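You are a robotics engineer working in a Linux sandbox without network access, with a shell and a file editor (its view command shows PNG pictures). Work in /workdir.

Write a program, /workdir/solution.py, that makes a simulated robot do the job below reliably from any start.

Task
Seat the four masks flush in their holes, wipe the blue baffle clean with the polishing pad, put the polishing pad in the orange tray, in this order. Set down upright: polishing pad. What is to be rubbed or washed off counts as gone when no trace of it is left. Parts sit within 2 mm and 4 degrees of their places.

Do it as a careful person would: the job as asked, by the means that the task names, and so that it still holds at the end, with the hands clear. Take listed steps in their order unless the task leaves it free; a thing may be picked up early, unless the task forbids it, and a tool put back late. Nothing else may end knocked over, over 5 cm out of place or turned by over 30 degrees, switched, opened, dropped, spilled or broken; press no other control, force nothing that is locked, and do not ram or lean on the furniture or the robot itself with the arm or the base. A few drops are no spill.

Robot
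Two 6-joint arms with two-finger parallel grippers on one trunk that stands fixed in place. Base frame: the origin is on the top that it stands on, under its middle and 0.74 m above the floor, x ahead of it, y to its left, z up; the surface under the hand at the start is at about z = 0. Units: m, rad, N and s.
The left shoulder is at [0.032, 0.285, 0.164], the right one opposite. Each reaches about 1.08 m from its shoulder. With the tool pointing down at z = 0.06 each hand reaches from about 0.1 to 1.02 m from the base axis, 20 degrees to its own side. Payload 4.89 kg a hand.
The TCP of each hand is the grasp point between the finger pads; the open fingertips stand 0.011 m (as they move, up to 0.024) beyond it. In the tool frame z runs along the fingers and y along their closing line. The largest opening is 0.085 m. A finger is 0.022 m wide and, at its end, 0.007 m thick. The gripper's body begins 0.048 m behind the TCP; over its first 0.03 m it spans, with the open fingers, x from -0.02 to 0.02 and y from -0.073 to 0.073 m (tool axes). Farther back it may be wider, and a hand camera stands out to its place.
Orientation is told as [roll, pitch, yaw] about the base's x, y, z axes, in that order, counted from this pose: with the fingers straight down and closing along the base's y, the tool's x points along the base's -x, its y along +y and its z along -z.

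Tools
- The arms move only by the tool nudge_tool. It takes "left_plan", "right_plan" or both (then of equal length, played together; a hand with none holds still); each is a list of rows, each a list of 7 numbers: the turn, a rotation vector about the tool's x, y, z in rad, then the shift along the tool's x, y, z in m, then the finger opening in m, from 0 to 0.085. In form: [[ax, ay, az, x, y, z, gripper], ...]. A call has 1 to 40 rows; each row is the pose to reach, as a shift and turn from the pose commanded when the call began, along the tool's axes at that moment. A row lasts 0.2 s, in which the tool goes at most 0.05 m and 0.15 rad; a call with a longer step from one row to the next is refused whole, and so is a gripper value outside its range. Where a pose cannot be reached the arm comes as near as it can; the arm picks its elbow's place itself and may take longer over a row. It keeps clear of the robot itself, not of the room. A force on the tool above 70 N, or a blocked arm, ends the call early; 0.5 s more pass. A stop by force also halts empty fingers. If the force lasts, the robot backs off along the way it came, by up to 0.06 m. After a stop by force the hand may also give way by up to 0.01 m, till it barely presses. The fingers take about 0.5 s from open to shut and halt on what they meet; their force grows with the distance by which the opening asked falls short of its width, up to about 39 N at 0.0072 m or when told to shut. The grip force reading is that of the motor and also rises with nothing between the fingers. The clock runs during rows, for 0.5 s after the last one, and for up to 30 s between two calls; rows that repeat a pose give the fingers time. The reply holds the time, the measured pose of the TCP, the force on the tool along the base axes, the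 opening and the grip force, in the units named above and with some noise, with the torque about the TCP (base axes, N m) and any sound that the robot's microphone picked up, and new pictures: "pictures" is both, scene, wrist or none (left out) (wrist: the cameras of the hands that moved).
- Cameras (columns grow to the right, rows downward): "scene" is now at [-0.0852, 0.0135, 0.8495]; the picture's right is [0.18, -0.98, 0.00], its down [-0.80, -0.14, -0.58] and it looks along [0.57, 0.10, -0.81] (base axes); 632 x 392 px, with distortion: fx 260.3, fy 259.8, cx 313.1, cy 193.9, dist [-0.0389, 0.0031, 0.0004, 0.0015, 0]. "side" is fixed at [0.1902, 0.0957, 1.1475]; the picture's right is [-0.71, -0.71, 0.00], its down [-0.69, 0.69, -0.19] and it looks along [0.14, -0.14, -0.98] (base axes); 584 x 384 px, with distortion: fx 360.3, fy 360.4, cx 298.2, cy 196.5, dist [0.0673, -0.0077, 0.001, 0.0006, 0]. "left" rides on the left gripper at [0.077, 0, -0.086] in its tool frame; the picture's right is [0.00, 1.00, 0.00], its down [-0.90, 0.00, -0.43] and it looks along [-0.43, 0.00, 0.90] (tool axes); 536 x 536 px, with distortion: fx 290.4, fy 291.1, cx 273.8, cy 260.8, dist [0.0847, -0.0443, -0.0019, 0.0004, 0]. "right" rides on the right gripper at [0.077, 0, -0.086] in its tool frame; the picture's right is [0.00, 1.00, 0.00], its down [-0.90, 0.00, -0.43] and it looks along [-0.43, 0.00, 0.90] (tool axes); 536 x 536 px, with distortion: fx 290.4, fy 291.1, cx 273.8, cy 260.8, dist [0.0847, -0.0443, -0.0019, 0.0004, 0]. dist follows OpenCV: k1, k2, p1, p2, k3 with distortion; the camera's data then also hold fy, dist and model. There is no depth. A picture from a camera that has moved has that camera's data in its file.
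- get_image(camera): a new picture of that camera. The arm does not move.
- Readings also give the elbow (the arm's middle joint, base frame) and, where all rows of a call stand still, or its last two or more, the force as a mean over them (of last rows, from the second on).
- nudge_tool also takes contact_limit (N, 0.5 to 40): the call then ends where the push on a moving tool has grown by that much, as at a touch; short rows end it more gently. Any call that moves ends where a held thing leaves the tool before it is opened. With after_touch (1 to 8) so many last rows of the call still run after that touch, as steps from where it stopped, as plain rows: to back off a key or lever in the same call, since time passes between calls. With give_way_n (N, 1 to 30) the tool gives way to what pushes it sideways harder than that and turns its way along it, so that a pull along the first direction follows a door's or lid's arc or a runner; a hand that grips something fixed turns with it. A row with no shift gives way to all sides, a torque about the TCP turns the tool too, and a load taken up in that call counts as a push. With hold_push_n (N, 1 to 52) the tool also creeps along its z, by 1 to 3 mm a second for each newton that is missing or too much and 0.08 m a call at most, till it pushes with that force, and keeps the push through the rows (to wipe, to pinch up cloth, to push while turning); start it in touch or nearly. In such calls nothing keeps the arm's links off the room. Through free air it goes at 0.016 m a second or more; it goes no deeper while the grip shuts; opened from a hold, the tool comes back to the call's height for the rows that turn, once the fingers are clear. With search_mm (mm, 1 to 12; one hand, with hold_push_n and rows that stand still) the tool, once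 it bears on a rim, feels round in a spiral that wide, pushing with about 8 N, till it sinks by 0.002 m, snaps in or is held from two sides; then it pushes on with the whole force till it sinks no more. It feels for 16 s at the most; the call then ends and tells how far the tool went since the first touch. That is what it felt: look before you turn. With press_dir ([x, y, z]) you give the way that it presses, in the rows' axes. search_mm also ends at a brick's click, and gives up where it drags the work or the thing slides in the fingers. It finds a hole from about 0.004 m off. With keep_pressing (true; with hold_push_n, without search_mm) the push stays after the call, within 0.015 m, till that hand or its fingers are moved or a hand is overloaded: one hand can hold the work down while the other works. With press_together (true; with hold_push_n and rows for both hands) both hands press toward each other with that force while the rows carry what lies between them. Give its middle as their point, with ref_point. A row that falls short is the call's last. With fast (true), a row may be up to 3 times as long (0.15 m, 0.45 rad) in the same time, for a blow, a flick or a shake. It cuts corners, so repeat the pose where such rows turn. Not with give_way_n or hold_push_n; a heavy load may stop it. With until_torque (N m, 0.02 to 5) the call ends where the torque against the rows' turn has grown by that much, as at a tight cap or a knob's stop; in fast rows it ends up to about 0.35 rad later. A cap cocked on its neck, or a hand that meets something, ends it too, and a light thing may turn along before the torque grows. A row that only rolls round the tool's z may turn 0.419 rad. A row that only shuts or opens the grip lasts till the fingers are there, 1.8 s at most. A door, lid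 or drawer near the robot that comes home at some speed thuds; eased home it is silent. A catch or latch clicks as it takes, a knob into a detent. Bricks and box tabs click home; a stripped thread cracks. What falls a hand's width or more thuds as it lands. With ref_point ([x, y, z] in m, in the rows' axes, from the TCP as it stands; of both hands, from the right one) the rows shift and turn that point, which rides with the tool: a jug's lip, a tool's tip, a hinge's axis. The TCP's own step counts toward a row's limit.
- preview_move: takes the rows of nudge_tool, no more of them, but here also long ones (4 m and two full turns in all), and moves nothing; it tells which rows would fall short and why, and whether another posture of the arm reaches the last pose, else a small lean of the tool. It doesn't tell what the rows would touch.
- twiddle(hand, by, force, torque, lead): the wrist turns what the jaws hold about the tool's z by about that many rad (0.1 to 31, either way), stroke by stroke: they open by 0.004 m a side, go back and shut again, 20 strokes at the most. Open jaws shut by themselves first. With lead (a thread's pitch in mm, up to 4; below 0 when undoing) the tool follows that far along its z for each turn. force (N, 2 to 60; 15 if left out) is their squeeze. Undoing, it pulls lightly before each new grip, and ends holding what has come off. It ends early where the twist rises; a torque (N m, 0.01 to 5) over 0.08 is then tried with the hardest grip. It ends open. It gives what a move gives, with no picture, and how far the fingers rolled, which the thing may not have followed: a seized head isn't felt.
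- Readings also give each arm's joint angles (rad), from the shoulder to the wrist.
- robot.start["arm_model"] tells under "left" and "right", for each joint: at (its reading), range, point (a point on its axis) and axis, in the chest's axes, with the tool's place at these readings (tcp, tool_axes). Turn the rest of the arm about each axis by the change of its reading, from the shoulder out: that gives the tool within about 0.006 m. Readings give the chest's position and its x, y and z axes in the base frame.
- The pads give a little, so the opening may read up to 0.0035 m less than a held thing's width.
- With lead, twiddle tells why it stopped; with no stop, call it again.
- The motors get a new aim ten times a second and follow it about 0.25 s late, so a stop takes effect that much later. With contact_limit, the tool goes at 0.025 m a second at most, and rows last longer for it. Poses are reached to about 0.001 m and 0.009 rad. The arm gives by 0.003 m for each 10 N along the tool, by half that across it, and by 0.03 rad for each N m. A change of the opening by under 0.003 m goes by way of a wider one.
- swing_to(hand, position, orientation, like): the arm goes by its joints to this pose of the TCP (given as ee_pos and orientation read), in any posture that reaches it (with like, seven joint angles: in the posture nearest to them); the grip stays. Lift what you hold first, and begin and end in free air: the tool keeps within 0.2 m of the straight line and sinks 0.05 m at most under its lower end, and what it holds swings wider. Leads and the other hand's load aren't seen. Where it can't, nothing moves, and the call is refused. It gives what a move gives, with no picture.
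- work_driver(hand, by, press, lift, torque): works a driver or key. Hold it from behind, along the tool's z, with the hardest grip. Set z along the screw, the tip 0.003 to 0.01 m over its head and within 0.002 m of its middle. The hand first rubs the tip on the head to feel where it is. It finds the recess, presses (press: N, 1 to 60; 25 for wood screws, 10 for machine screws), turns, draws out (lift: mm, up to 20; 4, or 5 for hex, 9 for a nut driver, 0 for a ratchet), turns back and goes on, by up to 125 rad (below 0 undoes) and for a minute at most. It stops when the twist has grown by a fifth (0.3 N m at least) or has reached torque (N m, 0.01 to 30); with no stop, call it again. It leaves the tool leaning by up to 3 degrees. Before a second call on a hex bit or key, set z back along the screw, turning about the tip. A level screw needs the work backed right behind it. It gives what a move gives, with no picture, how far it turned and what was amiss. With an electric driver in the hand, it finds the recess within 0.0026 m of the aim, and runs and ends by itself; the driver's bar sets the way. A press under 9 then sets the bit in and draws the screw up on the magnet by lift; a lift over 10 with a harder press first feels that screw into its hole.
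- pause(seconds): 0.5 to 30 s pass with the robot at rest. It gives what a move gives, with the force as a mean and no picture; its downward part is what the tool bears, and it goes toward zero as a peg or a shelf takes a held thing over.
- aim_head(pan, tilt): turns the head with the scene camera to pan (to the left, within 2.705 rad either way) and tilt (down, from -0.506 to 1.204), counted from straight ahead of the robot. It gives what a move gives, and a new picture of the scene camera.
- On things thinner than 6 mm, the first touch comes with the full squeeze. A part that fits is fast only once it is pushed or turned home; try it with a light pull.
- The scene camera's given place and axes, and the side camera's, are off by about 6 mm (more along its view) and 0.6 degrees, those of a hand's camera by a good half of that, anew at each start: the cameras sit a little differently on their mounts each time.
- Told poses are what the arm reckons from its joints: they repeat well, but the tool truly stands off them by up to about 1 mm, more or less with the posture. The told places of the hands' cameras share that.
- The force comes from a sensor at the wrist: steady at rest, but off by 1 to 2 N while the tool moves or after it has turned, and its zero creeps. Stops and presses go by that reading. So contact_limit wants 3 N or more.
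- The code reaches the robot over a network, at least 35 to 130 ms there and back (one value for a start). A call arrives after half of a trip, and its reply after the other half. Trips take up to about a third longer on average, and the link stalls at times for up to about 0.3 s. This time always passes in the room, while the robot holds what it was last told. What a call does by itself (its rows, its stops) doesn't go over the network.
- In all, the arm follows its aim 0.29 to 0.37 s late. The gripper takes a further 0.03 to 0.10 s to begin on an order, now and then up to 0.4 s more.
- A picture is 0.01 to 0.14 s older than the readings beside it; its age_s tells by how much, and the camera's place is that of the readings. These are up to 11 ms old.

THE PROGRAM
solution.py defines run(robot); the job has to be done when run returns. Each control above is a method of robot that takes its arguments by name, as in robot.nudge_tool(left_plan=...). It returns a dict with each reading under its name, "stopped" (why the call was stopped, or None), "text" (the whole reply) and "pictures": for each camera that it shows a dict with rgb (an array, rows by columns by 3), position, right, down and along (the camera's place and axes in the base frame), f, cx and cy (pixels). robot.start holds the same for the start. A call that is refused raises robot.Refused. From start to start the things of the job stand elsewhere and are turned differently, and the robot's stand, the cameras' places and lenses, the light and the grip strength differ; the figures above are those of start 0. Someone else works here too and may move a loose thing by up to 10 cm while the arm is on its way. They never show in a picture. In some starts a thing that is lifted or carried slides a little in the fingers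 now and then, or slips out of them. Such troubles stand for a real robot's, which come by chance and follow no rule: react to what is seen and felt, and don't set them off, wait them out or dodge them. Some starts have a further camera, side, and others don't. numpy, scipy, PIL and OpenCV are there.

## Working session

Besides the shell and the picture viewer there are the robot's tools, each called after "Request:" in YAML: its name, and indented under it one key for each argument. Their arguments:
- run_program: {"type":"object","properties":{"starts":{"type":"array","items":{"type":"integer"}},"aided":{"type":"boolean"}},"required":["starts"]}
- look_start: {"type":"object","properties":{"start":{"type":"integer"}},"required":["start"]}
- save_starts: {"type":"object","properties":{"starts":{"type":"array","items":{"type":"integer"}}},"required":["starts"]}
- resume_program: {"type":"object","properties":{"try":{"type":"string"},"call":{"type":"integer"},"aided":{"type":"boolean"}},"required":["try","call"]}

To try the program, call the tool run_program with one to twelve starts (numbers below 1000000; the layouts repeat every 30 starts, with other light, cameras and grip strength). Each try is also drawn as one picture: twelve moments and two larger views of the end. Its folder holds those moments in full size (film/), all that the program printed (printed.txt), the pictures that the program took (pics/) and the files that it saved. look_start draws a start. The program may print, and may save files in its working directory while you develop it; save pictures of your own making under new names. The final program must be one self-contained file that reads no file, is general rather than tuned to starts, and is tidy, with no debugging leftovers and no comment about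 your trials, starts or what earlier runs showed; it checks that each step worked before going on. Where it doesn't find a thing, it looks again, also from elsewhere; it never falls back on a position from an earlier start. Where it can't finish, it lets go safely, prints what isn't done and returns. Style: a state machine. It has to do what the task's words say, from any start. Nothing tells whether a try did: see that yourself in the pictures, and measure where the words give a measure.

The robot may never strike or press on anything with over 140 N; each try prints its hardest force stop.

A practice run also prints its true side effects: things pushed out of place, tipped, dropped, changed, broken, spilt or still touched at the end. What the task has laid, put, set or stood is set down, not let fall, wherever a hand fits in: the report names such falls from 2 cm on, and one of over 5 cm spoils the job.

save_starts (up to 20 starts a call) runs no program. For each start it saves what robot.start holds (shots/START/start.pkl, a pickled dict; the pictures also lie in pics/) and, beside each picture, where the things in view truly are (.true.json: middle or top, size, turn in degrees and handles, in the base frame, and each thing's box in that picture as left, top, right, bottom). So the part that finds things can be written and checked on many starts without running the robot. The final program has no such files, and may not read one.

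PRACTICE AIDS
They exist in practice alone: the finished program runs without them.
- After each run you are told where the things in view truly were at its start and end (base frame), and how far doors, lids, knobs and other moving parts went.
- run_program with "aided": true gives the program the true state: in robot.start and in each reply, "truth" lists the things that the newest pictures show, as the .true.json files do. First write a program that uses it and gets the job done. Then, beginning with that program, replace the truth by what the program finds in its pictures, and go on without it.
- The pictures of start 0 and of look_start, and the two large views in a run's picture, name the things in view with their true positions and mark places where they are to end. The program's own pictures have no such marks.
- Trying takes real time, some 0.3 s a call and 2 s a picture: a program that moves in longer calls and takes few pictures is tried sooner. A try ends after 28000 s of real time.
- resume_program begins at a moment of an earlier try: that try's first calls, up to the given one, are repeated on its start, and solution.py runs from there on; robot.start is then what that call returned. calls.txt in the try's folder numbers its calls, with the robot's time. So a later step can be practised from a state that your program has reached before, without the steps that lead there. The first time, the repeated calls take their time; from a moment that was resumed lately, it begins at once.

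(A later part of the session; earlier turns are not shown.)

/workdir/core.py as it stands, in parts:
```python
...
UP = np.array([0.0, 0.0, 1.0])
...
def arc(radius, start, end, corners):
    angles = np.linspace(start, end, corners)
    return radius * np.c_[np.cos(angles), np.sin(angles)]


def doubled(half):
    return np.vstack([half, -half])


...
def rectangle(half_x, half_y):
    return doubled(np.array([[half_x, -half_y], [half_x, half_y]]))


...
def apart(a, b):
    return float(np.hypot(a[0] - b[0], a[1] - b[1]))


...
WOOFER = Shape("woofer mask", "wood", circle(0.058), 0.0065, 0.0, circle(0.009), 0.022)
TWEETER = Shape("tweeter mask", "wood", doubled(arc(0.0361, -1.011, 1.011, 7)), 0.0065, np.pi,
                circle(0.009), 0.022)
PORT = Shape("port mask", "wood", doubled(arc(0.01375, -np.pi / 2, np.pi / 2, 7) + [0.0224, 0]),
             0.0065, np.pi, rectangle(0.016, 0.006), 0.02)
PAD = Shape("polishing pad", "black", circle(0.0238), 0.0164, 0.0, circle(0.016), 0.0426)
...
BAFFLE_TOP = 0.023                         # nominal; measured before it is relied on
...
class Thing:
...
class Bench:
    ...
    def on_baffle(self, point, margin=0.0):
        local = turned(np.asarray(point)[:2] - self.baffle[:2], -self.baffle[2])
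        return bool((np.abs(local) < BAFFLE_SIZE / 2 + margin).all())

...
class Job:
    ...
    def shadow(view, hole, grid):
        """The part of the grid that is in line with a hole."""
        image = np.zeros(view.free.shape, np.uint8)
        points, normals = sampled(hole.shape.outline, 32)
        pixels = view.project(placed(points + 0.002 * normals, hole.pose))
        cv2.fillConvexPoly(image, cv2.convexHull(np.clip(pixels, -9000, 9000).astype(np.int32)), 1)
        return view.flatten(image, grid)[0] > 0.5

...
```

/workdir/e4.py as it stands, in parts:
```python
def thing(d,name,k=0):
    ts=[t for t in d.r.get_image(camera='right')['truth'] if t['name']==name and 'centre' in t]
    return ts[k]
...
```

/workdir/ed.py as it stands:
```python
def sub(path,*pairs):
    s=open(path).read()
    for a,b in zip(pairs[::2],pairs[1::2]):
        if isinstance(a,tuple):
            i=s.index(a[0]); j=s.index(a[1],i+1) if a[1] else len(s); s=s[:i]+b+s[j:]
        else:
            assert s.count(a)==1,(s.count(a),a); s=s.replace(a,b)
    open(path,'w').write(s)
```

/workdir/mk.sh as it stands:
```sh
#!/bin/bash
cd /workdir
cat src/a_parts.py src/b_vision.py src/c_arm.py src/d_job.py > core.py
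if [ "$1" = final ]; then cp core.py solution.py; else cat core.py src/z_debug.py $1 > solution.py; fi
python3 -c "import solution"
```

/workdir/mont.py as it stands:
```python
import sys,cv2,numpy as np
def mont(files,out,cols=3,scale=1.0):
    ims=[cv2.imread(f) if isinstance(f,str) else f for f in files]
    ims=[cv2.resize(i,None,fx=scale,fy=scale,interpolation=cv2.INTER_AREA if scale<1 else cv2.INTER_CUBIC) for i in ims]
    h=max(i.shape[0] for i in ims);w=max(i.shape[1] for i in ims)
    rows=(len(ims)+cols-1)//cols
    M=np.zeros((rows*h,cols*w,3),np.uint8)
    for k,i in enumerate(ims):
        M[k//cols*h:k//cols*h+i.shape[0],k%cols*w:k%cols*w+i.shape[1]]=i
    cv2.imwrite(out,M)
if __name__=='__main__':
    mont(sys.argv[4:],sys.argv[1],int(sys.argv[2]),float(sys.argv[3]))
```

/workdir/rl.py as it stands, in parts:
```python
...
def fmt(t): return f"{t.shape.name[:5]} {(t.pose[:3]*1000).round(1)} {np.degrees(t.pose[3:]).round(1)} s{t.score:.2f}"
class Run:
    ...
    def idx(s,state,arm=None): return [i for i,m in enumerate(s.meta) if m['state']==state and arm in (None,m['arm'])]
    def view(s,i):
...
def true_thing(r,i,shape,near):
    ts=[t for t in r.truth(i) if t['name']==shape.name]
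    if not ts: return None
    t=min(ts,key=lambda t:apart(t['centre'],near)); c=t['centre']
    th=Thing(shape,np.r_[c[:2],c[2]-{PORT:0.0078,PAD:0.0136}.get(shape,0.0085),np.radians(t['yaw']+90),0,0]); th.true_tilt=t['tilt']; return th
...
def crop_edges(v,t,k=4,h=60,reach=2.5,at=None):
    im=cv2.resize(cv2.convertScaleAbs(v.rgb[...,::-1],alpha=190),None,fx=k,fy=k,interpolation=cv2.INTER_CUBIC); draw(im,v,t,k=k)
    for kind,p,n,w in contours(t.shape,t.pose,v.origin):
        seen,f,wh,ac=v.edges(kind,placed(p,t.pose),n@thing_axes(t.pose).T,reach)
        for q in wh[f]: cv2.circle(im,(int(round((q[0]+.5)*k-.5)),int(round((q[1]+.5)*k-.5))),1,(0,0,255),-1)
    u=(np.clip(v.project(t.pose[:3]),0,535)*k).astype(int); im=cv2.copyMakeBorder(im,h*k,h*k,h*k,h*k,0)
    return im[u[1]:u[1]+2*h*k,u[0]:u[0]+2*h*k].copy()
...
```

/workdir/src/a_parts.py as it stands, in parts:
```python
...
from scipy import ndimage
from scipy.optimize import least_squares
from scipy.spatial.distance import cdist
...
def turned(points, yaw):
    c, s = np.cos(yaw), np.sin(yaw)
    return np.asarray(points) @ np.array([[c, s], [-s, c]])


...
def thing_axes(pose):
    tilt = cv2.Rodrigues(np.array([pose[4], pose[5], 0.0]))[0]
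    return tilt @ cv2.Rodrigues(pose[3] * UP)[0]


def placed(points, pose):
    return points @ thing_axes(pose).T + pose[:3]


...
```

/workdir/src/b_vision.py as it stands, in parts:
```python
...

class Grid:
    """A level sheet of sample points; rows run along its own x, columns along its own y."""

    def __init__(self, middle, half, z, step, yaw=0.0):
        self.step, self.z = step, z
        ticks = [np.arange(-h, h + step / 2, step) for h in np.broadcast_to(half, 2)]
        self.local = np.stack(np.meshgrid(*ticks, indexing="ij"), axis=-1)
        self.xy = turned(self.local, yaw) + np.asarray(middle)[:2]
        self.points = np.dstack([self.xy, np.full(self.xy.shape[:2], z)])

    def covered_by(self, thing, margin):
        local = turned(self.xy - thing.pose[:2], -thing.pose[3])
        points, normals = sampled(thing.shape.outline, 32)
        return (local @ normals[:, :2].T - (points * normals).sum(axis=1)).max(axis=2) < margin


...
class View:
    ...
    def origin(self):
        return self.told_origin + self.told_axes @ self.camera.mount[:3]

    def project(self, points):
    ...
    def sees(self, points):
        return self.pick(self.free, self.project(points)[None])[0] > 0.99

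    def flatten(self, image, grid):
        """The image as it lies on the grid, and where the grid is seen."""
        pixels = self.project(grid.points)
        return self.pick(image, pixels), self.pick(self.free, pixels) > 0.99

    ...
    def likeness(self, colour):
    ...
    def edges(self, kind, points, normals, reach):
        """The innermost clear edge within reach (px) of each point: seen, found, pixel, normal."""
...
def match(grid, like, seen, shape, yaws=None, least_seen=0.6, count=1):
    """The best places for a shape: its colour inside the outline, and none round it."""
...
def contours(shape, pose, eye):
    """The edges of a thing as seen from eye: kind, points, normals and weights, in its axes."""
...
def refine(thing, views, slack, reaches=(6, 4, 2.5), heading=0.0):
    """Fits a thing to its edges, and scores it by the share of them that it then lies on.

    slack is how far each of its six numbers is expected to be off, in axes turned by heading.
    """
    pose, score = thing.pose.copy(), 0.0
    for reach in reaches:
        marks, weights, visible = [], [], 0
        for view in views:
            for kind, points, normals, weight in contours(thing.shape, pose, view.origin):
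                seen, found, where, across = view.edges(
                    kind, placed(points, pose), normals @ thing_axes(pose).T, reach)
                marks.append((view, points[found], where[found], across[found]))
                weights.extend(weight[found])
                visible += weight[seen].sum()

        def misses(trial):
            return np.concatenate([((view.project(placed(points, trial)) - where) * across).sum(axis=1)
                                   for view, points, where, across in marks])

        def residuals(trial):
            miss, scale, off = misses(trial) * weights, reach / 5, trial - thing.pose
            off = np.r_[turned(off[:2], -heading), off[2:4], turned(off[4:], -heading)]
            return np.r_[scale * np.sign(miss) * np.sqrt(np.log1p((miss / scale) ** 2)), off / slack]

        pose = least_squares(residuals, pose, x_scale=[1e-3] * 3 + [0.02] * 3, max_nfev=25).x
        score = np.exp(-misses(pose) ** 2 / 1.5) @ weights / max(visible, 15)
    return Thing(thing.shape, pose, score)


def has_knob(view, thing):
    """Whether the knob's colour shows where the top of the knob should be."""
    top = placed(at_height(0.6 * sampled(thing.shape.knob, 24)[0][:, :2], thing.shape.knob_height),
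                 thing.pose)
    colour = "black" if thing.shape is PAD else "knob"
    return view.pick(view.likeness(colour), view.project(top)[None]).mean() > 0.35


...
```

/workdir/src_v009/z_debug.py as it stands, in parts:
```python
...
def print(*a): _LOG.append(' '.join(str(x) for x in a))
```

```bash
cd /workdir && cat runs/009_start9/log.txt | cut -c1-220 | head -150
```

```text
[0s cpu0 c0 v0] READY right
[7s cpu0 c4 v0] FIND_BAFFLE right
[11s cpu1 c6 v1] CALIBRATE right
   mount [-0.7 -0.9 -1.9 -8.6  3.  -6.5] woofe [330.4 162.4  24.2] [0.8 0.  0. ] s1.00 | woofe [330.4 -47.4  24.2] [1.1 0.  0. ] s1.00 | tweet [330.4  57.5  24.2] [0. 0. 0.] s1.00 | port  [ 330.3 -139.2   24.2] [-0.1  0.
   dirt 5929 judged 47539 [ 0.2103 -0.0423] [0.2553 0.1397]
   note tweet [ 238.2 -260.     6. ] [24.8 -0.2 -0.9] s1.94 | port  [ 134.3 -240.7    6.2] [143.3   0.4   0.8] s1.83 | polis [ 423.4 -260.2   17.6] [-1.6 -0.1 -0. ] s1.63 | orang [ 363.8 -368.7   18. ] [0. 0. 0.] s0.96
[34s cpu5 c19 v7] CHOOSE right
[34s cpu5 c19 v7] CALIBRATE right
   mount [-0.4  2.9  3.3  0.   3.  -8.3] woofe [331.3 163.1  22.9] [1.6 0.  0. ] s1.00 | woofe [331.6 -46.7  22.9] [2.4 0.  0. ] s1.00 | tweet [331.5  58.2  22.9] [0.1 0.  0. ] s1.00 | port  [ 331.7 -138.5   22.9] [0.1 0
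   dirt 5837 judged 47147 [ 0.2113 -0.0413] [0.2563 0.1397]
   note woofe [251.  389.5   5.8] [0.5 0.8 0.8] s1.92 | woofe [521.8 366.8   5. ] [ 0.4  0.4 -0.3] s1.87
[63s cpu9 c33 v13] CHOOSE left
[63s cpu9 c33 v13] LOCATE left
   note woofe [251.  389.8   6.7] [-0.2 -0.3  0.6] s1.93 | woofe [521.  367.    6.3] [ 1.   0.1 -0. ] s1.89
[68s cpu11 c35 v14] APPROACH left
   note woofe [250.5 389.8   6.2] [-0.1 -0.6 -0.8] s1.99
   grasp [0.2503 0.39   0.0233] [-30.  15.] room [0.057 0.   ]  TRUE [0.25, 0.389, 0.014] yaw 11.0 tilt 0
[73s cpu13 c38 v15] GRIP left
   nudge {'contact_limit': 8.0} F [ 0.  -0.4  0.4] w 0.0384 [ 0.2507  0.3897  0.0229 -0.531   0.255 ]  
[83s cpu13 c42 v15] CARRY left
   held woofe [250.5 391.3  12. ] [ 4.8 -6.1 -7.3] s0.61 d [ 0.   1.5 -8. ] [ 5.  -5.5 -6.5]  TRUE [0.25, 0.389, 0.014] yaw 15.0 tilt 0
   held woofe [251.3 390.4   6.8] [-0.1  0.2  0.3] s1.00 d [ -2.1   0.6 -13.2] [-0.1  0.2  0.3]  TRUE [0.25, 0.389, 0.014] yaw 15.0 tilt 0
   note 
   nudge {} F [ 0.3  0.2 -0.4] w 0.0 woofe [250.5 255.4  39. ] [-0.1  0.5  0.4] s1.00 stopped in row 13 (left hand): the held thing left the tool; the commanded pose is now the measured one 
carry: the woofer mask has left the fingers
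[88s cpu15 c44 v16] RECOVER left
   note woofe [523.9 367.2   2.9] [-0.1  0.7 -0.7] s1.87 | woofe [251.9 269.7  22. ] [ -0.7 -14.5   0.7] s1.85
[95s cpu17 c49 v17] CHOOSE left
[95s cpu17 c49 v17] LOCATE left
   note woofe [523.  366.8   4.5] [-1.6  0.6 -0.4] s1.83 | woofe [251.8 269.7  22.2] [ -0.4 -14.9   0.7] s1.80
[99s cpu19 c51 v18] APPROACH left
   note woofe [252.4 268.7  20.6] [ -1.4 -11.5  -1.1] s1.29
   grasp [0.252  0.273  0.0417] [-30.  15.] room [0.089 0.   ]  TRUE [0.251, 0.272, 0.03] yaw 15.0 tilt 17
[104s cpu21 c54 v19] GRIP left
   nudge {'contact_limit': 8.0} F [-0.1 -0.1 -0.1] w 0.0384 [ 0.2528  0.2732  0.0419 -0.527   0.262 ]  
[113s cpu21 c58 v19] CARRY left
   held woofe [251.6 274.3  34.2] [ 2.7 -2.4 -0.7] s1.00 d [-1.  6.  1.] [3.9 8.5 0.8]  TRUE [0.251, 0.274, 0.042] yaw 17.0 tilt 3
   note 
[122s cpu23 c60 v20] ALIGN left
   held woofe [332.8 -46.2  40.6] [ 3.7 -2.1  1.1] s1.00 d [0.1 0.5 0.4] [ 0.8 -0.1  0.1]  TRUE [0.331, -0.047, 0.048] yaw 17.0 tilt 2
   nudge {'contact_limit': 10.0} F [-0.2  0.3  0. ] w 0.0175 woofe [331.1 -46.2  31.1] [ 3.7 -2.1  1.1] s1.00  
   held woofe [331.  -46.4  31. ] [ 4.4 -2.1  1. ] s1.00 d [-0.1 -0.2 -0.1] [ 0.7  0.  -0.1]  TRUE [0.33, -0.048, 0.039] yaw 17.0 tilt 2
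   nudge {'contact_limit': 10.0} F [ 0.   0.4 -1. ] w 0.0175 woofe [331.7 -46.9  30.8] [ 4.4 -2.1  1. ] s1.00  
   held woofe [331.7 -46.8  30.9] [ 4.6 -1.9  1. ] s1.00 d [-0.   0.2  0.1] [0.2 0.2 0. ]  TRUE [0.33, -0.048, 0.038] yaw 17.0 tilt 2
[125s cpu23 c65 v23] SEAT left
   nudge {'contact_limit': 5.0} F [ 0.  -0.2  1.2] w 0.0175 woofe [331.5 -46.9  23. ] [ 4.7 -1.7  1.1] s1.00 stopped in row 13 (left hand): the force on the tool changed 
   nudge {'hold_push_n': 12.0} F [-2.1  2.3 11.4] w 0.0175 woofe [331.5 -47.   22.9] [ 4.7 -1.7  1.1] s1.00  
[134s cpu23 c69 v23] CHECK_SEAT left
   CHECK woofe [331.1 -46.9  22.5] [ 2.3 -0.7 -0.8] s0.88 d [-0.5 -0.2 -0.4]  TRUE [0.33, -0.048, 0.031] yaw 17.0 tilt 0
[139s cpu23 c73 v25] CHOOSE left
[139s cpu23 c73 v25] LOCATE left
   note woofe [521.  366.9   6. ] [ 0.8 -0.2 -0.5] s1.95
[143s cpu25 c75 v26] APPROACH left
   note woofe [521.3 366.7   6.5] [-0.3  0.2 -0.6] s1.99
   grasp [0.5212 0.3666 0.0236] [30. 15.] room [0.106 0.   ]  TRUE [0.521, 0.365, 0.014] yaw 30.0 tilt 0
[149s cpu27 c78 v27] GRIP left
   nudge {'contact_limit': 8.0} F [-0.1 -0.2  0. ] w 0.0384 [0.521  0.3663 0.0236 0.522  0.262 ]  
[159s cpu27 c82 v27] CARRY left
   held woofe [521.6 367.2  20. ] [0.3 0.  0.2] s1.00 d [-0.1  0.6  0.1] [ 0.6 -0.2  0.6]  TRUE [0.521, 0.366, 0.028] yaw 30.0 tilt 0
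   note 
[168s cpu28 c84 v28] ALIGN left
   held woofe [331.2 163.3  40.3] [ 0.2 -0.2 -0.3] s1.00 d [-0.2 -0.4  0.6] [-0.1 -0.   0.1]  TRUE [0.33, 0.162, 0.048] yaw 30.0 tilt 0
   nudge {'contact_limit': 10.0} F [ 0.7 -0.3  0.1] w 0.018 woofe [331.3 162.4  30.7] [ 0.2 -0.3  0.2] s1.00  
   held woofe [331.4 162.6  30.5] [ 0.2 -0.2  0.3] s1.00 d [ 0.1  0.2 -0.2] [0.  0.1 0.1]  TRUE [0.33, 0.162, 0.038] yaw 30.0 tilt 0
[170s cpu28 c87 v30] SEAT left
   nudge {'contact_limit': 5.0} F [0.2 0.1 0.4] w 0.018 woofe [331.7 163.   23.2] [ 0.3  0.3 -0.1] s1.00 stopped in row 11 (left hand): the force on the tool changed 
   nudge {'hold_push_n': 12.0} F [-2.4  1.   9.5] w 0.018 woofe [331.8 163.   23.2] [ 0.3  0.3 -0.1] s1.00  
[179s cpu28 c91 v30] CHECK_SEAT left
   CHECK woofe [331.5 163.   22.7] [ 1.7 -0.3 -1.2] s0.91 d [ 0.2 -0.  -0.2]  TRUE [0.331, 0.162, 0.031] yaw 30.0 tilt 0
[184s cpu28 c95 v32] CHOOSE left
[184s cpu28 c95 v32] LOCATE left
   note tweet [ 238.2 -260.3    6.9] [24.9 -0.9 -0.6] s1.93 | port  [ 134.  -241.2    4.9] [142.8   0.4   2.7] s1.92 | polis [ 423.5 -260.6   18. ] [-6.7 -0.2 -1.5] s1.49 | orang [ 362.6 -368.9   18. ] [0. 0. 0.] s0.90
[190s cpu30 c98 v33] APPROACH right
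   note tweet [ 237.9 -259.9    7.2] [24.9  0.2 -0.6] s1.93 | port  [ 134.1 -240.6    6.8] [142.9  -0.2   1.9] s1.88
   grasp [ 0.2377 -0.26    0.0253] [30. 25.] room [0.096 0.   ]  TRUE [0.237, -0.261, 0.014] yaw 25.0 tilt 0
[195s cpu32 c101 v34] GRIP right
   nudge {'contact_limit': 8.0} F [ 0.  -0.4  0.3] w 0.0379 [ 0.2377 -0.2598  0.0248  0.529   0.431 ]  
[205s cpu32 c105 v34] CARRY right
   held tweet [ 238.  -259.6   20.2] [24.5  1.7 -2.3] s0.94 d [-0.8  0.1 -0.7] [-0.5  1.6 -1.7]  TRUE [0.238, -0.26, 0.028] yaw 25.0 tilt 0
   note port  [ 133.7 -240.7    6.4] [142.9   0.1   2. ] s1.94
[213s cpu33 c107 v35] ALIGN right
   held tweet [329.8  57.9  40.3] [ 0.1 -0.3  0.2] s1.00 d [ 0.4 -0.1  0.7] [ 0.  -0.2  0.2]  TRUE [0.33, 0.057, 0.048] yaw 0.0 tilt 3
   nudge {'contact_limit': 10.0} F [ 0.3 -0.4  0.1] w 0.018 tweet [330.1  57.4  32.7] [ 0.1 -0.3  0.2] s1.00  
   held tweet [330.   57.3  32.6] [ 0.3 -0.2  0.3] s1.00 d [-0.1 -0.1 -0.1] [0.1 0.1 0.1]  TRUE [0.33, 0.057, 0.04] yaw 0.0 tilt 3
[215s cpu33 c110 v37] SEAT right
   nudge {'contact_limit': 5.0} F [-0.1  0.   0.5] w 0.018 tweet [330.5  57.6  23.3] [ 0.3  0.4 -0.1] s1.00 stopped in row 12 (right hand): the force on the tool change 
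   nudge {'hold_push_n': 12.0} F [-2.5 -1.5 12.3] w 0.018 tweet [330.5  57.7  23.3] [0.3 0.4 0.2] s1.00  
[224s cpu33 c114 v37] CHECK_SEAT right
   CHECK tweet [330.7  57.7  23.4] [ 0.   0.1 -0.6] s1.00 d [ 0.3  0.3 -0.7]  TRUE [0.331, 0.057, 0.031] yaw 0.0 tilt 0
[228s cpu34 c118 v39] CHOOSE right
[228s cpu34 c118 v39] LOCATE right
   note port  [ 134.  -240.6    8.6] [143.3  -1.1  -1.1] s1.92 | polis [ 426.2 -260.7   16. ] [-4.5 -0.5 -4.8] s1.43
[232s cpu35 c120 v40] APPROACH right
   note port  [ 134.  -240.8    8.4] [143.4  -0.9  -1.1] s1.94
   grasp [ 0.1337 -0.2404  0.027 ] [53. 25.] room [0.06 0.  ]  TRUE [0.134, -0.241, 0.013] yaw -37.0 tilt 0
[237s cpu36 c123 v41] GRIP right
   nudge {'contact_limit': 8.0} F [ 0.2 -0.1 -0.2] w 0.0499 [ 0.1332 -0.241   0.0269  0.929   0.436 ]  
[245s cpu36 c127 v41] CARRY right
   held port  [ 137.6 -240.7    9.2] [142.6  -3.3   1.6] s0.90 d [  2.4  -0.2 -12.6] [-0.7 -2.3  2.7]  TRUE [0.134, -0.241, 0.027] yaw -37.0 tilt 0
   note 
[251s cpu37 c129 v42] ALIGN right
   held port  [ 329.5 -140.8   44.8] [-179.7  -10.     1.2] s0.95 d [-0.8 -1.9  3.4] [  0.2 -10.    2. ]  TRUE [0.327, -0.142, 0.059] yaw 0.0 tilt 4
   nudge {'contact_limit': 10.0} F [ 0.  -0.4  0.9] w 0.0319 port  [ 329.9 -139.    32.9] [-180.    -0.1    1.2] s1.00  
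   held port  [ 329.7 -139.6   34.8] [-179.3    2.2    0.7] s0.91 d [-0.2 -0.6  1.8] [ 0.7  2.3 -0.5]  TRUE [0.328, -0.143, 0.047] yaw 0.0 tilt 14
   nudge {'contact_limit': 10.0} F [ 0.   0.  -0.4] w 0.0319 port  [ 330.4 -139.    31.4] [179.8   0.2   0.9] s1.00  
   held port  [ 330.4 -138.8   31.7] [180.1   0.5   1.8] s0.86 d [0.  0.2 0.3] [0.3 0.3 0.9]  TRUE [0.329, -0.142, 0.043] yaw -1.0 tilt 12
[254s cpu37 c134 v45] SEAT right
   nudge {'contact_limit': 5.0} F [ 0.8  0.8 -0.2] w 0.0319 port  [ 331.  -138.8   23.5] [-180.    -0.     1.6] s1.00 stopped in row 13 (right hand): the force on the tool change 
   nudge {'hold_push_n': 12.0} F [ 4.7 -1.4  8.3] w 0.0319 port  [ 331.8 -138.8   20.1] [-179.8   -0.     1.4] s1.00  
[264s cpu37 c138 v45] CHECK_SEAT right
   CHECK port  [ 330.1 -140.2   23.6] [-0.1 -4.7 -0.3] s0.96 d [-0.1 -1.  -0.6]  TRUE [0.33, -0.141, 0.03] yaw 0.0 tilt 0
the port mask does not sit flush; taking it up again
   note port  [ 330.1 -141.2   26.5] [-0.4 -5.3 -1. ] s1.86
[269s cpu38 c142 v47] CHOOSE right
[269s cpu38 c142 v47] LOCATE right
   note port  [ 330.4 -139.8   25.6] [-0.3 -3.6  0.6] s1.80 | polis [ 423.2 -259.9   18.2] [-7.7 -0.4 -0.7] s1.56 | orang [ 364.4 -362.4   18. ] [0. 0. 0.] s0.92
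[274s cpu40 c144 v48] APPROACH right
   note port  [ 330.1 -140.1   25.4] [-0.1 -1.5 -0.3] s1.84
   grasp [ 0.33   -0.1396  0.0441] [-0. 25.] room [0.11 0.  ]  TRUE [0.33, -0.141, 0.03] yaw 0.0 tilt 0
[278s cpu41 c147 v49] GRIP right
   nudge {'contact_limit': 8.0} F [0.4 0.1 0. ] w 0.0319 [ 0.33   -0.1396  0.0439 -0.005   0.442 ]  
[287s cpu41 c151 v49] CARRY right
   held port  [ 330.5 -138.8   38.7] [-0.2 -1.  -0.8] s1.00 d [-0.4  1.4 -0.4] [-0.   0.6 -0.5]  TRUE [0.33, -0.14, 0.043] yaw 0.0 tilt 1
   note 
[290s cpu42 c153 v50] ALIGN right
   held port  [ 330.4 -138.6   41.7] [ 0.1 -2.6 -0.2] s0.97 d [0.3 0.1 0.2] [ 0.3 -2.   0. ]  TRUE [0.33, -0.14, 0.046] yaw 0.0 tilt 1
   nudge {'contact_limit': 10.0} F [-0.1  0.2  0.9] w 0.012 port  [ 330.5 -139.3   32.2] [ 0.1 -2.7  0.3] s1.00  
   held port  [ 330.2 -139.9   31.9] [-0.1 -1.6  0.2] s1.00 d [-0.3 -0.6 -0.3] [-0.2  1.1 -0.1]  TRUE [0.33, -0.141, 0.037] yaw -1.0 tilt 1
   nudge {'contact_limit': 10.0} F [-0.1 -0.2 -0.3] w 0.012 port  [ 329.8 -139.3   31.8] [-0.1 -2.1  0.1] s1.00  
   held port  [ 330.1 -138.9   31.9] [ 0.1 -2.9  0.1] s1.00 d [0.3 0.4 0.2] [ 0.2 -0.8 -0. ]  TRUE [0.33, -0.14, 0.037] yaw -1.0 tilt 1
[293s cpu42 c158 v53] SEAT right
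   nudge {'contact_limit': 5.0} F [-0.2  0.4  0.8] w 0.012 port  [ 330.8 -139.2   25.3] [-0.4 -2.3 -0.3] s1.00 stopped in row 11 (right hand): the force on the tool change 
   nudge {'hold_push_n': 12.0} F [-3.2 -0.7 13.7] w 0.012 port  [ 330.7 -139.2   24.9] [-0.2 -2.8 -0.2] s1.00  
[302s cpu42 c162 v53] CHECK_SEAT right
   CHECK port  [ 330.7 -139.5   24.1] [-0.8 -0.6 -0.6] s0.97 d [ 0.4 -0.3 -0.1]  TRUE [0.33, -0.14, 0.03] yaw -1.0 tilt 0
[306s cpu42 c166 v55] CHOOSE right
[306s cpu42 c166 v55] LOCATE right
   note polis [ 423.1 -260.2   17.5] [-0. -0.  0.] s1.76 | orang [ 364.9 -368.3   18. ] [0. 0. 0.] s0.94
[309s cpu43 c168 v56] APPROACH right
   note polis [ 422.4 -260.4   18.8] [-0.6 -0.4 -0.6] s1.51 | orang [ 364.1 -369.1   18. ] [0. 0. 0.] s0.95
   grasp [ 0.4222 -0.2603  0.0421] [0. 0.] room [0.102 0.   ]  TRUE [0.422, -0.261, 0.03] yaw -30.0 tilt 0
[312s cpu43 c171 v57] GRIP right
   nudge {'contact_limit': 8.0} F [-0.3 -0.1  0.1] w 0.0524 [ 0.422  -0.2602  0.0422  0.007   0.002 ]  
[320s cpu43 c175 v57] WIPE right
   nudge {'contact_limit': 5.0} F [-0.3  0.3  0.7] w 0.0319 polis [222.6 -60.4  53.4] [-1.1 -0.  -0.2] s1.00 stopped in row 4 (right hand): the force on the tool changed 
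   nudge {'hold_push_n': 8.0} F [-2.5  1.2  7.8] w 0.0319 polis [222.9 -60.3  53.3] [-1.1 -0.4 -0.1] s1.00  
   nudge {'hold_push_n': 8.0} F [-0.5  3.1  6.9] w 0.0319 polis [224.  115.3  53.7] [-1.1 -0.3 -0.2] s1.00  
   nudge {'hold_push_n': 8.0} F [ 0.3 -2.4  7. ] w 0.0319 polis [235.4  18.8  53.3] [-1.1 -0.5 -0.2] s1.00  
   nudge {'hold_push_n': 8.0} F [0.  2.1 6. ] w 0.0319 polis [235.4  23.   53.6] [-1.1 -0.  -0.2] s1.00  
   nudge {'hold_push_n': 8.0} F [-0.9 -2.4  8.3] w 0.0319 polis [248.4 112.4  53.2] [-1.2 -0.5 -0.1] s1.00  
```

```bash
cd /workdir && cp -r src src_v010pre && python3 - <<'EOF'
from ed import sub
sub('src/b_vision.py',
'''def has_knob(view, thing):''',
'''def best_fit(thing, views, plain, odd, starts, heading=0.0):
    """Fits a thing as it is expected to be, unless a looser fit from a start is clearly better."""
    def merit(fit):
        off = fit.pose - thing.pose
        return fit.score - 0.03 - min(10 * abs(off[2]) + 0.8 * np.hypot(*off[4:]), 0.15)

    expected = refine(thing, views, plain, heading=heading)
    if expected.score > 0.85:
        return expected
    other = max((refine(Thing(thing.shape, thing.pose + start), views, odd, (10, 6, 4, 2.5), heading)
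                 for start in starts), key=merit)
    return other if merit(other) > expected.score else expected


def fit_lying(thing, views):
    """A thing lies flat on its floor, or else leans on something."""
    starts = [np.r_[0, 0, 0, 0, tilt] for tilt in ((0, 0), (0.35, 0), (-0.35, 0), (0, 0.35), (0, -0.35))]
    return best_fit(thing, views, FLAT, ASKEW, starts)


def fit_held(thing, view, heading):
    """A thing sits in the fingers as it did, or else has slid and pitched between them."""
    starts = [np.r_[-drop * UP, 0, 0, 0] for drop in np.arange(0, 0.7 * thing.shape.knob_height, 0.006)]
    return best_fit(thing, [view], STEADY, SLID, starts, heading)


def has_knob(view, thing):''',
'''class Grid:''',
'''# How far the six numbers of a thing's pose may be off before a fit.
FLAT = np.array([0.01, 0.01, 0.0005, 0.3, 0.003, 0.003])
ASKEW = np.array([0.01, 0.01, 0.006, 0.3, 0.15, 0.15])
STEADY = np.array([0.002, 0.0006, 0.0002, 0.1, 0.003, 0.003])
SLID = np.array([0.005, 0.0006, 0.004, 0.2, 0.005, 0.12])


class Grid:''')
EOF
./mk.sh
cat > t5.py <<'EOF'
from rl import *
# lying fits against truth, all locate/approach views
import collections
S=collections.defaultdict(list)
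for d in sorted(glob.glob('runs/009*')+glob.glob('runs/008*')):
    r=Run(d)
    for i in r.idx('locate')+r.idx('approach')+r.idx('recover')+[6,12]:
        v=r.view(i); job=r.job
        for shape in (WOOFER,TWEETER,PORT,PAD):
          for floor in (0,BAFFLE_TOP):
            height=v.origin[2]-floor
            grid=Grid(v.origin,min(1.1*height,.4),floor+shape.thickness,.002 if height>.2 else .0012)
            like,seen=v.flatten(v.likeness(shape.colour),grid)
            for k,hole in enumerate(job.holes):
                if (k in job.filled)==(shape.colour=='wood'): like=like*~job.shadow(v,hole,grid)
            for t in match(grid,like,seen,shape,count=3):
                if t.score>.55 and job.bench.on_baffle(t.pose,.02 if floor else -.02)==bool(floor):
                    f=fit_lying(t,[v]); tr=true_thing(r,i,shape,t.pose); ok=tr is not None and apart(tr.pose,t.pose)<.015
                    k=has_knob(v,f)
                    e=(f.pose-tr.pose) if ok else np.zeros(6)
                    S[shape.name,ok].append((f.score,k,np.hypot(*e[:2])*1e3,e[2]*1e3,np.degrees(f.tilt)))
                    if (ok and (f.score<.65 or not k or f.tilt>.03 or np.hypot(*e[:2])>.004)) or (not ok and k): print(d[5:],i,r.meta[i]['state'],'OK' if ok else 'FALSE',f"m{t.score:.2f}",fmt(f),k,(e[:3]*1e3).round(1),tr.true_tilt if ok else '')
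for k,a in S.items():
    a=np.array(a,float); print(k,len(a),'score',np.percentile(a[:,0],[0,5,50,100]).round(2),'knob',a[:,1].mean().round(2),'xy',np.percentile(a[:,2],[50,95,100]).round(1))
EOF
time python3 t5.py
```

```text
008_start0 28 approach OK m0.82 port  [ 241.9 -383.4    8.1] [155.3   1.1  -1.4] s0.87 True [-0.1  0.6  2.9] 0
008_start1 6 calibrate OK m0.89 port  [ 236.2 -368.8    7.4] [172.7   6.2  -2.1] s0.86 True [-0.8  0.2  2.2] 0
008_start2 39 locate OK m0.72 polis [ 395.5 -257.9   19.8] [ 9.  -1.2 -3.6] s0.74 True [-1.5  1.1  3.4] 0
008_start2 42 locate OK m0.83 polis [ 398.8 -258.4   16.9] [-6.  -1.8 -5.2] s0.66 True [1.8 0.6 0.5] 0
008_start2 40 approach OK m0.94 port  [  94.3 -181.     9.5] [169.   -2.2  -0.6] s0.95 True [-0.7  0.   4.3] 0
008_start2 6 calibrate FALSE m0.63 polis [  90.5 -368.9   16.4] [  2.8 -31.    3.2] s0.42 True [0. 0. 0.] 
008_start3 35 locate FALSE m0.61 polis [  72.2 -358.2   16.4] [-6.1  0.  -0. ] s0.13 True [0. 0. 0.] 
008_start3 35 locate OK m0.60 polis [ 387.4 -252.9   17.1] [-3.6 -0.9 -2.7] s0.76 True [-0.6  0.1  0.7] 0
008_start3 29 approach OK m0.60 polis [ 387.7 -253.2   16.7] [-0.3  0.3 -2.3] s0.81 True [-0.3 -0.2  0.3] 0
009_start10 30 approach OK m0.75 port  [ 223.5 -387.3    8.9] [168.    1.6  -1.1] s0.85 True [-0.5 -0.3  3.7] 0
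009_start10 6 calibrate OK m0.87 port  [ 223.2 -388.6    8.6] [167.7   3.7  -1.2] s0.90 True [-0.8 -1.6  3.4] 0
009_start11 28 approach OK m0.80 port  [ 221.7 -365.6    8.4] [-1.7  1.9 -0.2] s0.84 True [-0.3  0.4  3.2] 0
009_start12 30 locate FALSE m0.56 polis [ 539.5 -339.4   16.4] [ 0.6 -0.   0. ] s0.46 True [0. 0. 0.] 
009_start12 6 calibrate OK m0.87 port  [ 190.  -379.8    6. ] [164.4   3.8   0.7] s0.83 True [-1.   0.2  0.8] 0
009_start23 6 calibrate OK m0.86 port  [ 184.4 -371.8    7.8] [-4.7  5.5  0.1] s0.89 True [-0.6  0.2  2.6] 0
009_start26 41 locate FALSE m0.58 polis [ 658.5 -343.9   16.4] [-0.  0. -0.] s0.29 True [0. 0. 0.] 
009_start29 50 locate FALSE m0.63 polis [ 666.  -350.2   17.2] [-12.1  -4.   16.2] s0.46 True [0. 0. 0.] 
009_start29 37 approach OK m0.89 port  [ 177.7 -367.9    8.6] [130.3   0.2  -2.3] s0.94 True [0.7 0.1 3.4] 0
009_start29 6 calibrate OK m0.90 port  [ 177.  -367.9    7.9] [130.9  -0.4  -4.1] s0.94 True [0.  0.1 2.7] 0
009_start4 28 approach OK m0.79 port  [ 194.5 -373.7    8.3] [150.8   1.8  -1. ] s0.90 True [0.5 1.3 3.1] 0
009_start4 28 approach FALSE m0.68 polis [ 365.5 -243.2   16.4] [ 0.6  0.  -0. ] s0.29 True [0. 0. 0.] 
009_start4 6 calibrate OK m0.90 port  [ 194.9 -375.1    6.6] [151.6   2.8  -3.4] s0.94 True [ 0.9 -0.1  1.4] 0
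009_start5 37 locate OK m0.59 polis [ 389.9 -234.5   17.1] [-7.1 -0.1 -2.7] s0.73 True [-0.1  1.5  0.7] 0
009_start6 6 calibrate OK m0.91 port  [ 211.2 -391.9    7.6] [170.5   3.8  -1.2] s0.90 True [-0.8  0.1  2.4] 0
009_start7 37 locate FALSE m0.63 polis [ 541.4 -348.9   16.4] [-0.  0.  0.] s0.27 True [0. 0. 0.] 
009_start7 29 approach OK m0.78 port  [ 238.  -399.9   10. ] [157.7   2.6   0.3] s0.84 True [-1.   3.1  4.8] 0
009_start7 6 calibrate OK m0.89 port  [ 238.6 -402.7    7.3] [159.5   2.3  -3.5] s0.92 True [-0.4  0.3  2.1] 0
009_start7 6 calibrate FALSE m0.58 polis [  86.5 -370.3   16.4] [-0.2  0.   0. ] s0.24 True [0. 0. 0.] 
009_start9 17 locate OK m0.82 woofe [251.8 270.1  23.6] [ -2.3 -16.5   0.6] s0.97 True [ 0.8 -1.9  2.1] 17
009_start9 39 locate OK m0.71 polis [ 426.6 -260.6   15.6] [-6.3 -0.5 -5.2] s0.69 True [ 4.6  0.4 -0.8] 0
009_start9 39 locate FALSE m0.61 polis [  74.8 -360.6   17.7] [  9.4 -36.8  -4. ] s0.35 True [0. 0. 0.] 
009_start9 18 approach OK m0.58 woofe [251.8 270.7  22.9] [  1.5 -16.6   0.1] s0.98 True [ 0.8 -1.3  1.4] 17
009_start9 48 approach OK m0.84 port  [ 330.1 -140.3   25.7] [-0.  -2.1  0. ] s0.89 True [0.1 0.7 3.5] 0
009_start9 16 recover OK m0.87 woofe [251.9 270.2  23.5] [ -1.8 -16.5   0.6] s0.95 True [ 0.9 -1.8  2. ] 17
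('woofer mask', True) 125 score [0.65 0.93 0.97 0.99] knob 1.0 xy [1.3 2.  2.4]
('port mask', False) 58 score [0.18 0.2  0.34 0.48] knob 0.0 xy [0. 0. 0.]
('tweeter mask', True) 53 score [0.96 0.96 0.98 0.99] knob 1.0 xy [0.7 1.4 1.6]
('port mask', True) 95 score [0.69 0.75 0.86 0.95] knob 1.0 xy [0.7 1.7 3.2]
('polishing pad', True) 85 score [0.66 0.75 0.85 0.97] knob 1.0 xy [0.7 1.8 4.6]
('woofer mask', False) 3 score [0.07 0.09 0.31 0.61] knob 0.0 xy [0. 0. 0.]
('polishing pad', False) 12 score [0.13 0.16 0.29 0.46] knob 0.75 xy [0. 0. 0.]
('tweeter mask', False) 20 score [0.19 0.19 0.42 0.58] knob 0.0 xy [0. 0. 0.]
real	8m6.625s
user	8m2.772s
sys	0m3.702s
```

```bash
cd /workdir && python3 - <<'EOF'
from ed import sub
sub('src/b_vision.py',
('''    pose, score = thing.pose.copy(), 0.0
    for reach in reaches:''','''def best_fit('''),
'''    pose, score = thing.pose.copy(), 0.0
    prior = block_diag(turned(np.eye(2), heading), np.eye(2), turned(np.eye(2), heading)) / slack[:, None]
    for reach in reaches:
        marks, weights, visible = [], [], 0
        for view in views:
            for kind, points, normals, weight in contours(thing.shape, pose, view.origin):
                seen, found, where, across = view.edges(
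                    kind, placed(points, pose), normals @ thing_axes(pose).T, reach)
                marks.append((view, points[found], where[found], across[found]))
                weights = np.r_[weights, weight[found]]
                visible += weight[seen].sum()

        def misses(trial):
            return np.concatenate([((view.project(placed(points, trial)) - where) * across).sum(axis=1)
                                   for view, points, where, across in marks])

        miss, change = misses(pose), np.zeros(6)
        slopes = np.stack([misses(pose + step) - miss for step in 1e-5 * np.eye(6)], axis=1) / 1e-5
        for _ in range(12):
            trust = weights / np.hypot(1, (miss + slopes @ change) * weights * 5 / reach)
            change = -np.linalg.lstsq(np.vstack([slopes * trust[:, None], prior]),
                                      np.r_[miss * trust, prior @ (pose - thing.pose)], rcond=None)[0]
        pose = pose + change
        score = np.exp(-misses(pose) ** 2 / 1.5) @ weights / max(visible, 15)
    return Thing(thing.shape, pose, score)


''')
sub('src/a_parts.py','from scipy.optimize','from scipy.linalg import block_diag\nfrom scipy.optimize')
EOF
./mk.sh
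cat > t6.py <<'EOF'
from rl import *
ims=[]
for d,i in (('008_start2',40),('009_start10',30),('009_start29',37),('009_start7',29),('009_start4',28),('009_start9',48)):
    r=Run(d); v=r.view(i); t=true_thing(r,i,PORT,[0,0]); t.pose[2]=.0065 if t.pose[2]<.01 else .0235
    t0=time.time(); f=refine(t,[v],FLAT); g=fit_lying(t,[v]); print(fmt(f),fmt(g),time.time()-t0)
    ims.append(crop_edges(v,f,k=3,h=75))
mont(ims,'v/a.png',3,1)
EOF
python3 t6.py
```

```text
port  [  93.9 -179.9    6.6] [-10.4  -0.    0. ] s0.82 port  [  94.3 -181.     9.5] [-11.   -2.2  -0.6] s0.95 0.12459158897399902
port  [ 223.6 -388.8    6.6] [-12.4   0.   -0. ] s0.75 port  [ 223.5 -387.3    8.9] [-11.4   1.7  -1.9] s0.85 0.11710429191589355
port  [ 177.2 -368.2    6.6] [-50.4   0.   -0. ] s0.70 port  [ 177.7 -367.9    8.6] [-49.8   0.6  -2.4] s0.94 0.11895942687988281
port  [ 239.  -402.5    6.6] [-21.4   0.   -0. ] s0.73 port  [ 238.1 -400.4    9.4] [-22.1   2.    0. ] s0.83 0.11736297607421875
port  [ 194.1 -374.7    6.6] [-29.2   0.   -0. ] s0.81 port  [ 194.5 -373.7    8.3] [-29.2   1.8  -1. ] s0.90 0.11791706085205078
port  [ 330.2 -140.3   23.7] [-0.1 -0.  -0. ] s0.83 port  [ 330.2 -140.3   24. ] [-0.1 -0.  -0. ] s0.84 0.12432503700256348
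```

View /workdir/v/a.png

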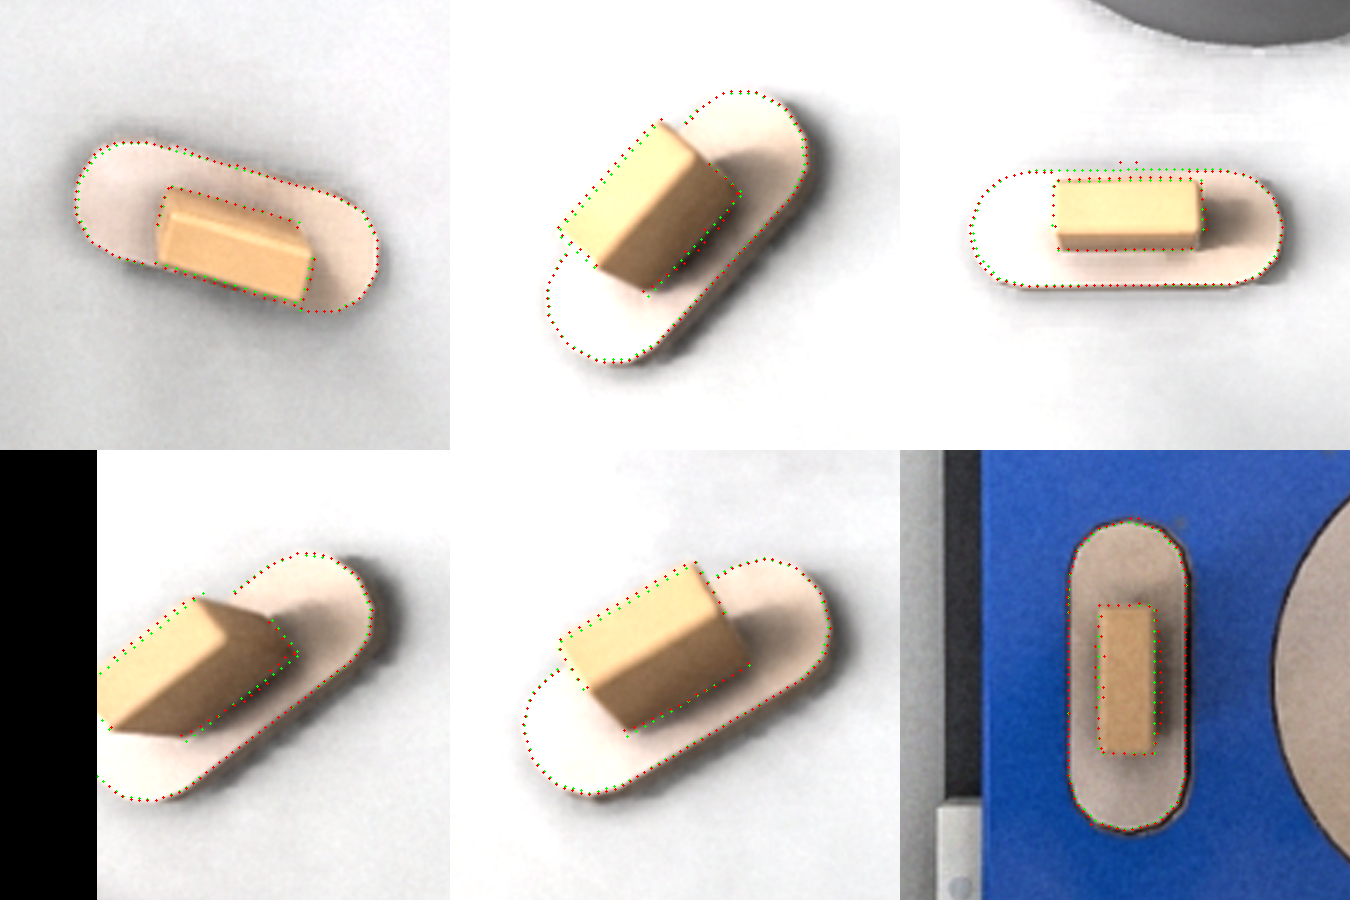

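```bash
cd /workdir && cat > t7.py <<'EOF'
from rl import *
import copy
D=[]
for d in sorted(glob.glob('runs/009*')+glob.glob('runs/008*')):
    r=Run(d)
    for i,m in enumerate(r.meta):
        if m['hole']==3 and m['state'] in('locate','approach','check_seat'):
            t=true_thing(r,i,PORT,[0,0])
            if t is None or t.true_tilt: continue
            v=r.view(i); v.camera=copy.deepcopy(v.camera)
            if not v.sees(t.pose[None,:3])[0]: continue
            top=m['holes'][0][2]
            t.pose[2]=.006+(top-.0235) if t.pose[2]<.01 else top-.0005
            f=refine(t,[v],FLAT); f.pose[2]=t.pose[2]; D.append((m['state'],v,f))
print(len(D))
def ev(r=.01375,a=.0224,kx=.016,ky=.006,kh=.02,n=7,free=False):
    PORT.outline=doubled(arc(r,-np.pi/2,np.pi/2,n)+[a,0]); PORT.knob=rectangle(kx,ky); PORT.knob_height=kh
    out={}
    for st,v,f in D:
        g=refine(f,[v],ASKEW if free else FLAT,(3,2.5)); out.setdefault(st,[]).append([g.score,(g.pose[2]-f.pose[2])*1e3,np.degrees(g.tilt)])
    return {k:np.mean(x,0).round(3) for k,x in out.items()}
p=dict(r=.01375,a=.0224,kx=.016,ky=.006,kh=.02)
tot=lambda o:sum(x[0] for x in o.values())
best=tot(ev(**p)); print(ev(**p),ev(**p,free=True))
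for it in range(2):
  for k,s in (('kh',.0007),('r',.00012),('a',.00015),('kx',.0002),('ky',.0002)):
    for sg in (1,-1):
        while True:
            q=dict(p); q[k]+=sg*s; o=tot(ev(**q))
            if o>best+.002: best,p=o,q
            else: break
  print(p,ev(**p),ev(**p,free=True))
EOF
time python3 t7.py
```

```text
77
{'locate': array([0.85 , 0.054, 0.014]), 'approach': array([0.826, 0.117, 0.017]), 'check_seat': array([0.732, 0.217, 0.029])} {'locate': array([0.895, 2.097, 3.037]), 'approach': array([0.887, 1.954, 1.667]), 'check_seat': array([0.841, 2.052, 1.616])}
{'r': 0.01387, 'a': 0.0227, 'kx': 0.016, 'ky': 0.0062, 'kh': 0.022099999999999998} {'locate': array([ 0.866, -0.063,  0.017]), 'approach': array([ 0.877, -0.057,  0.016]), 'check_seat': array([0.807, 0.014, 0.026])} {'locate': array([ 0.907, -0.858,  2.549]), 'approach': array([ 0.9  , -0.411,  1.342]), 'check_seat': array([ 0.851, -0.071,  1.88 ])}
{'r': 0.01375, 'a': 0.022850000000000002, 'kx': 0.0158, 'ky': 0.0063999999999999994, 'kh': 0.022099999999999998} {'locate': array([ 0.88 , -0.046,  0.019]), 'approach': array([ 0.892, -0.023,  0.017]), 'check_seat': array([0.807, 0.055, 0.024])} {'locate': array([ 0.917, -0.441,  2.758]), 'approach': array([0.917, 0.005, 1.46 ]), 'check_seat': array([0.851, 0.554, 1.669])}
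real	0m26.419s
user	0m25.244s
sys	0m0.844s
```

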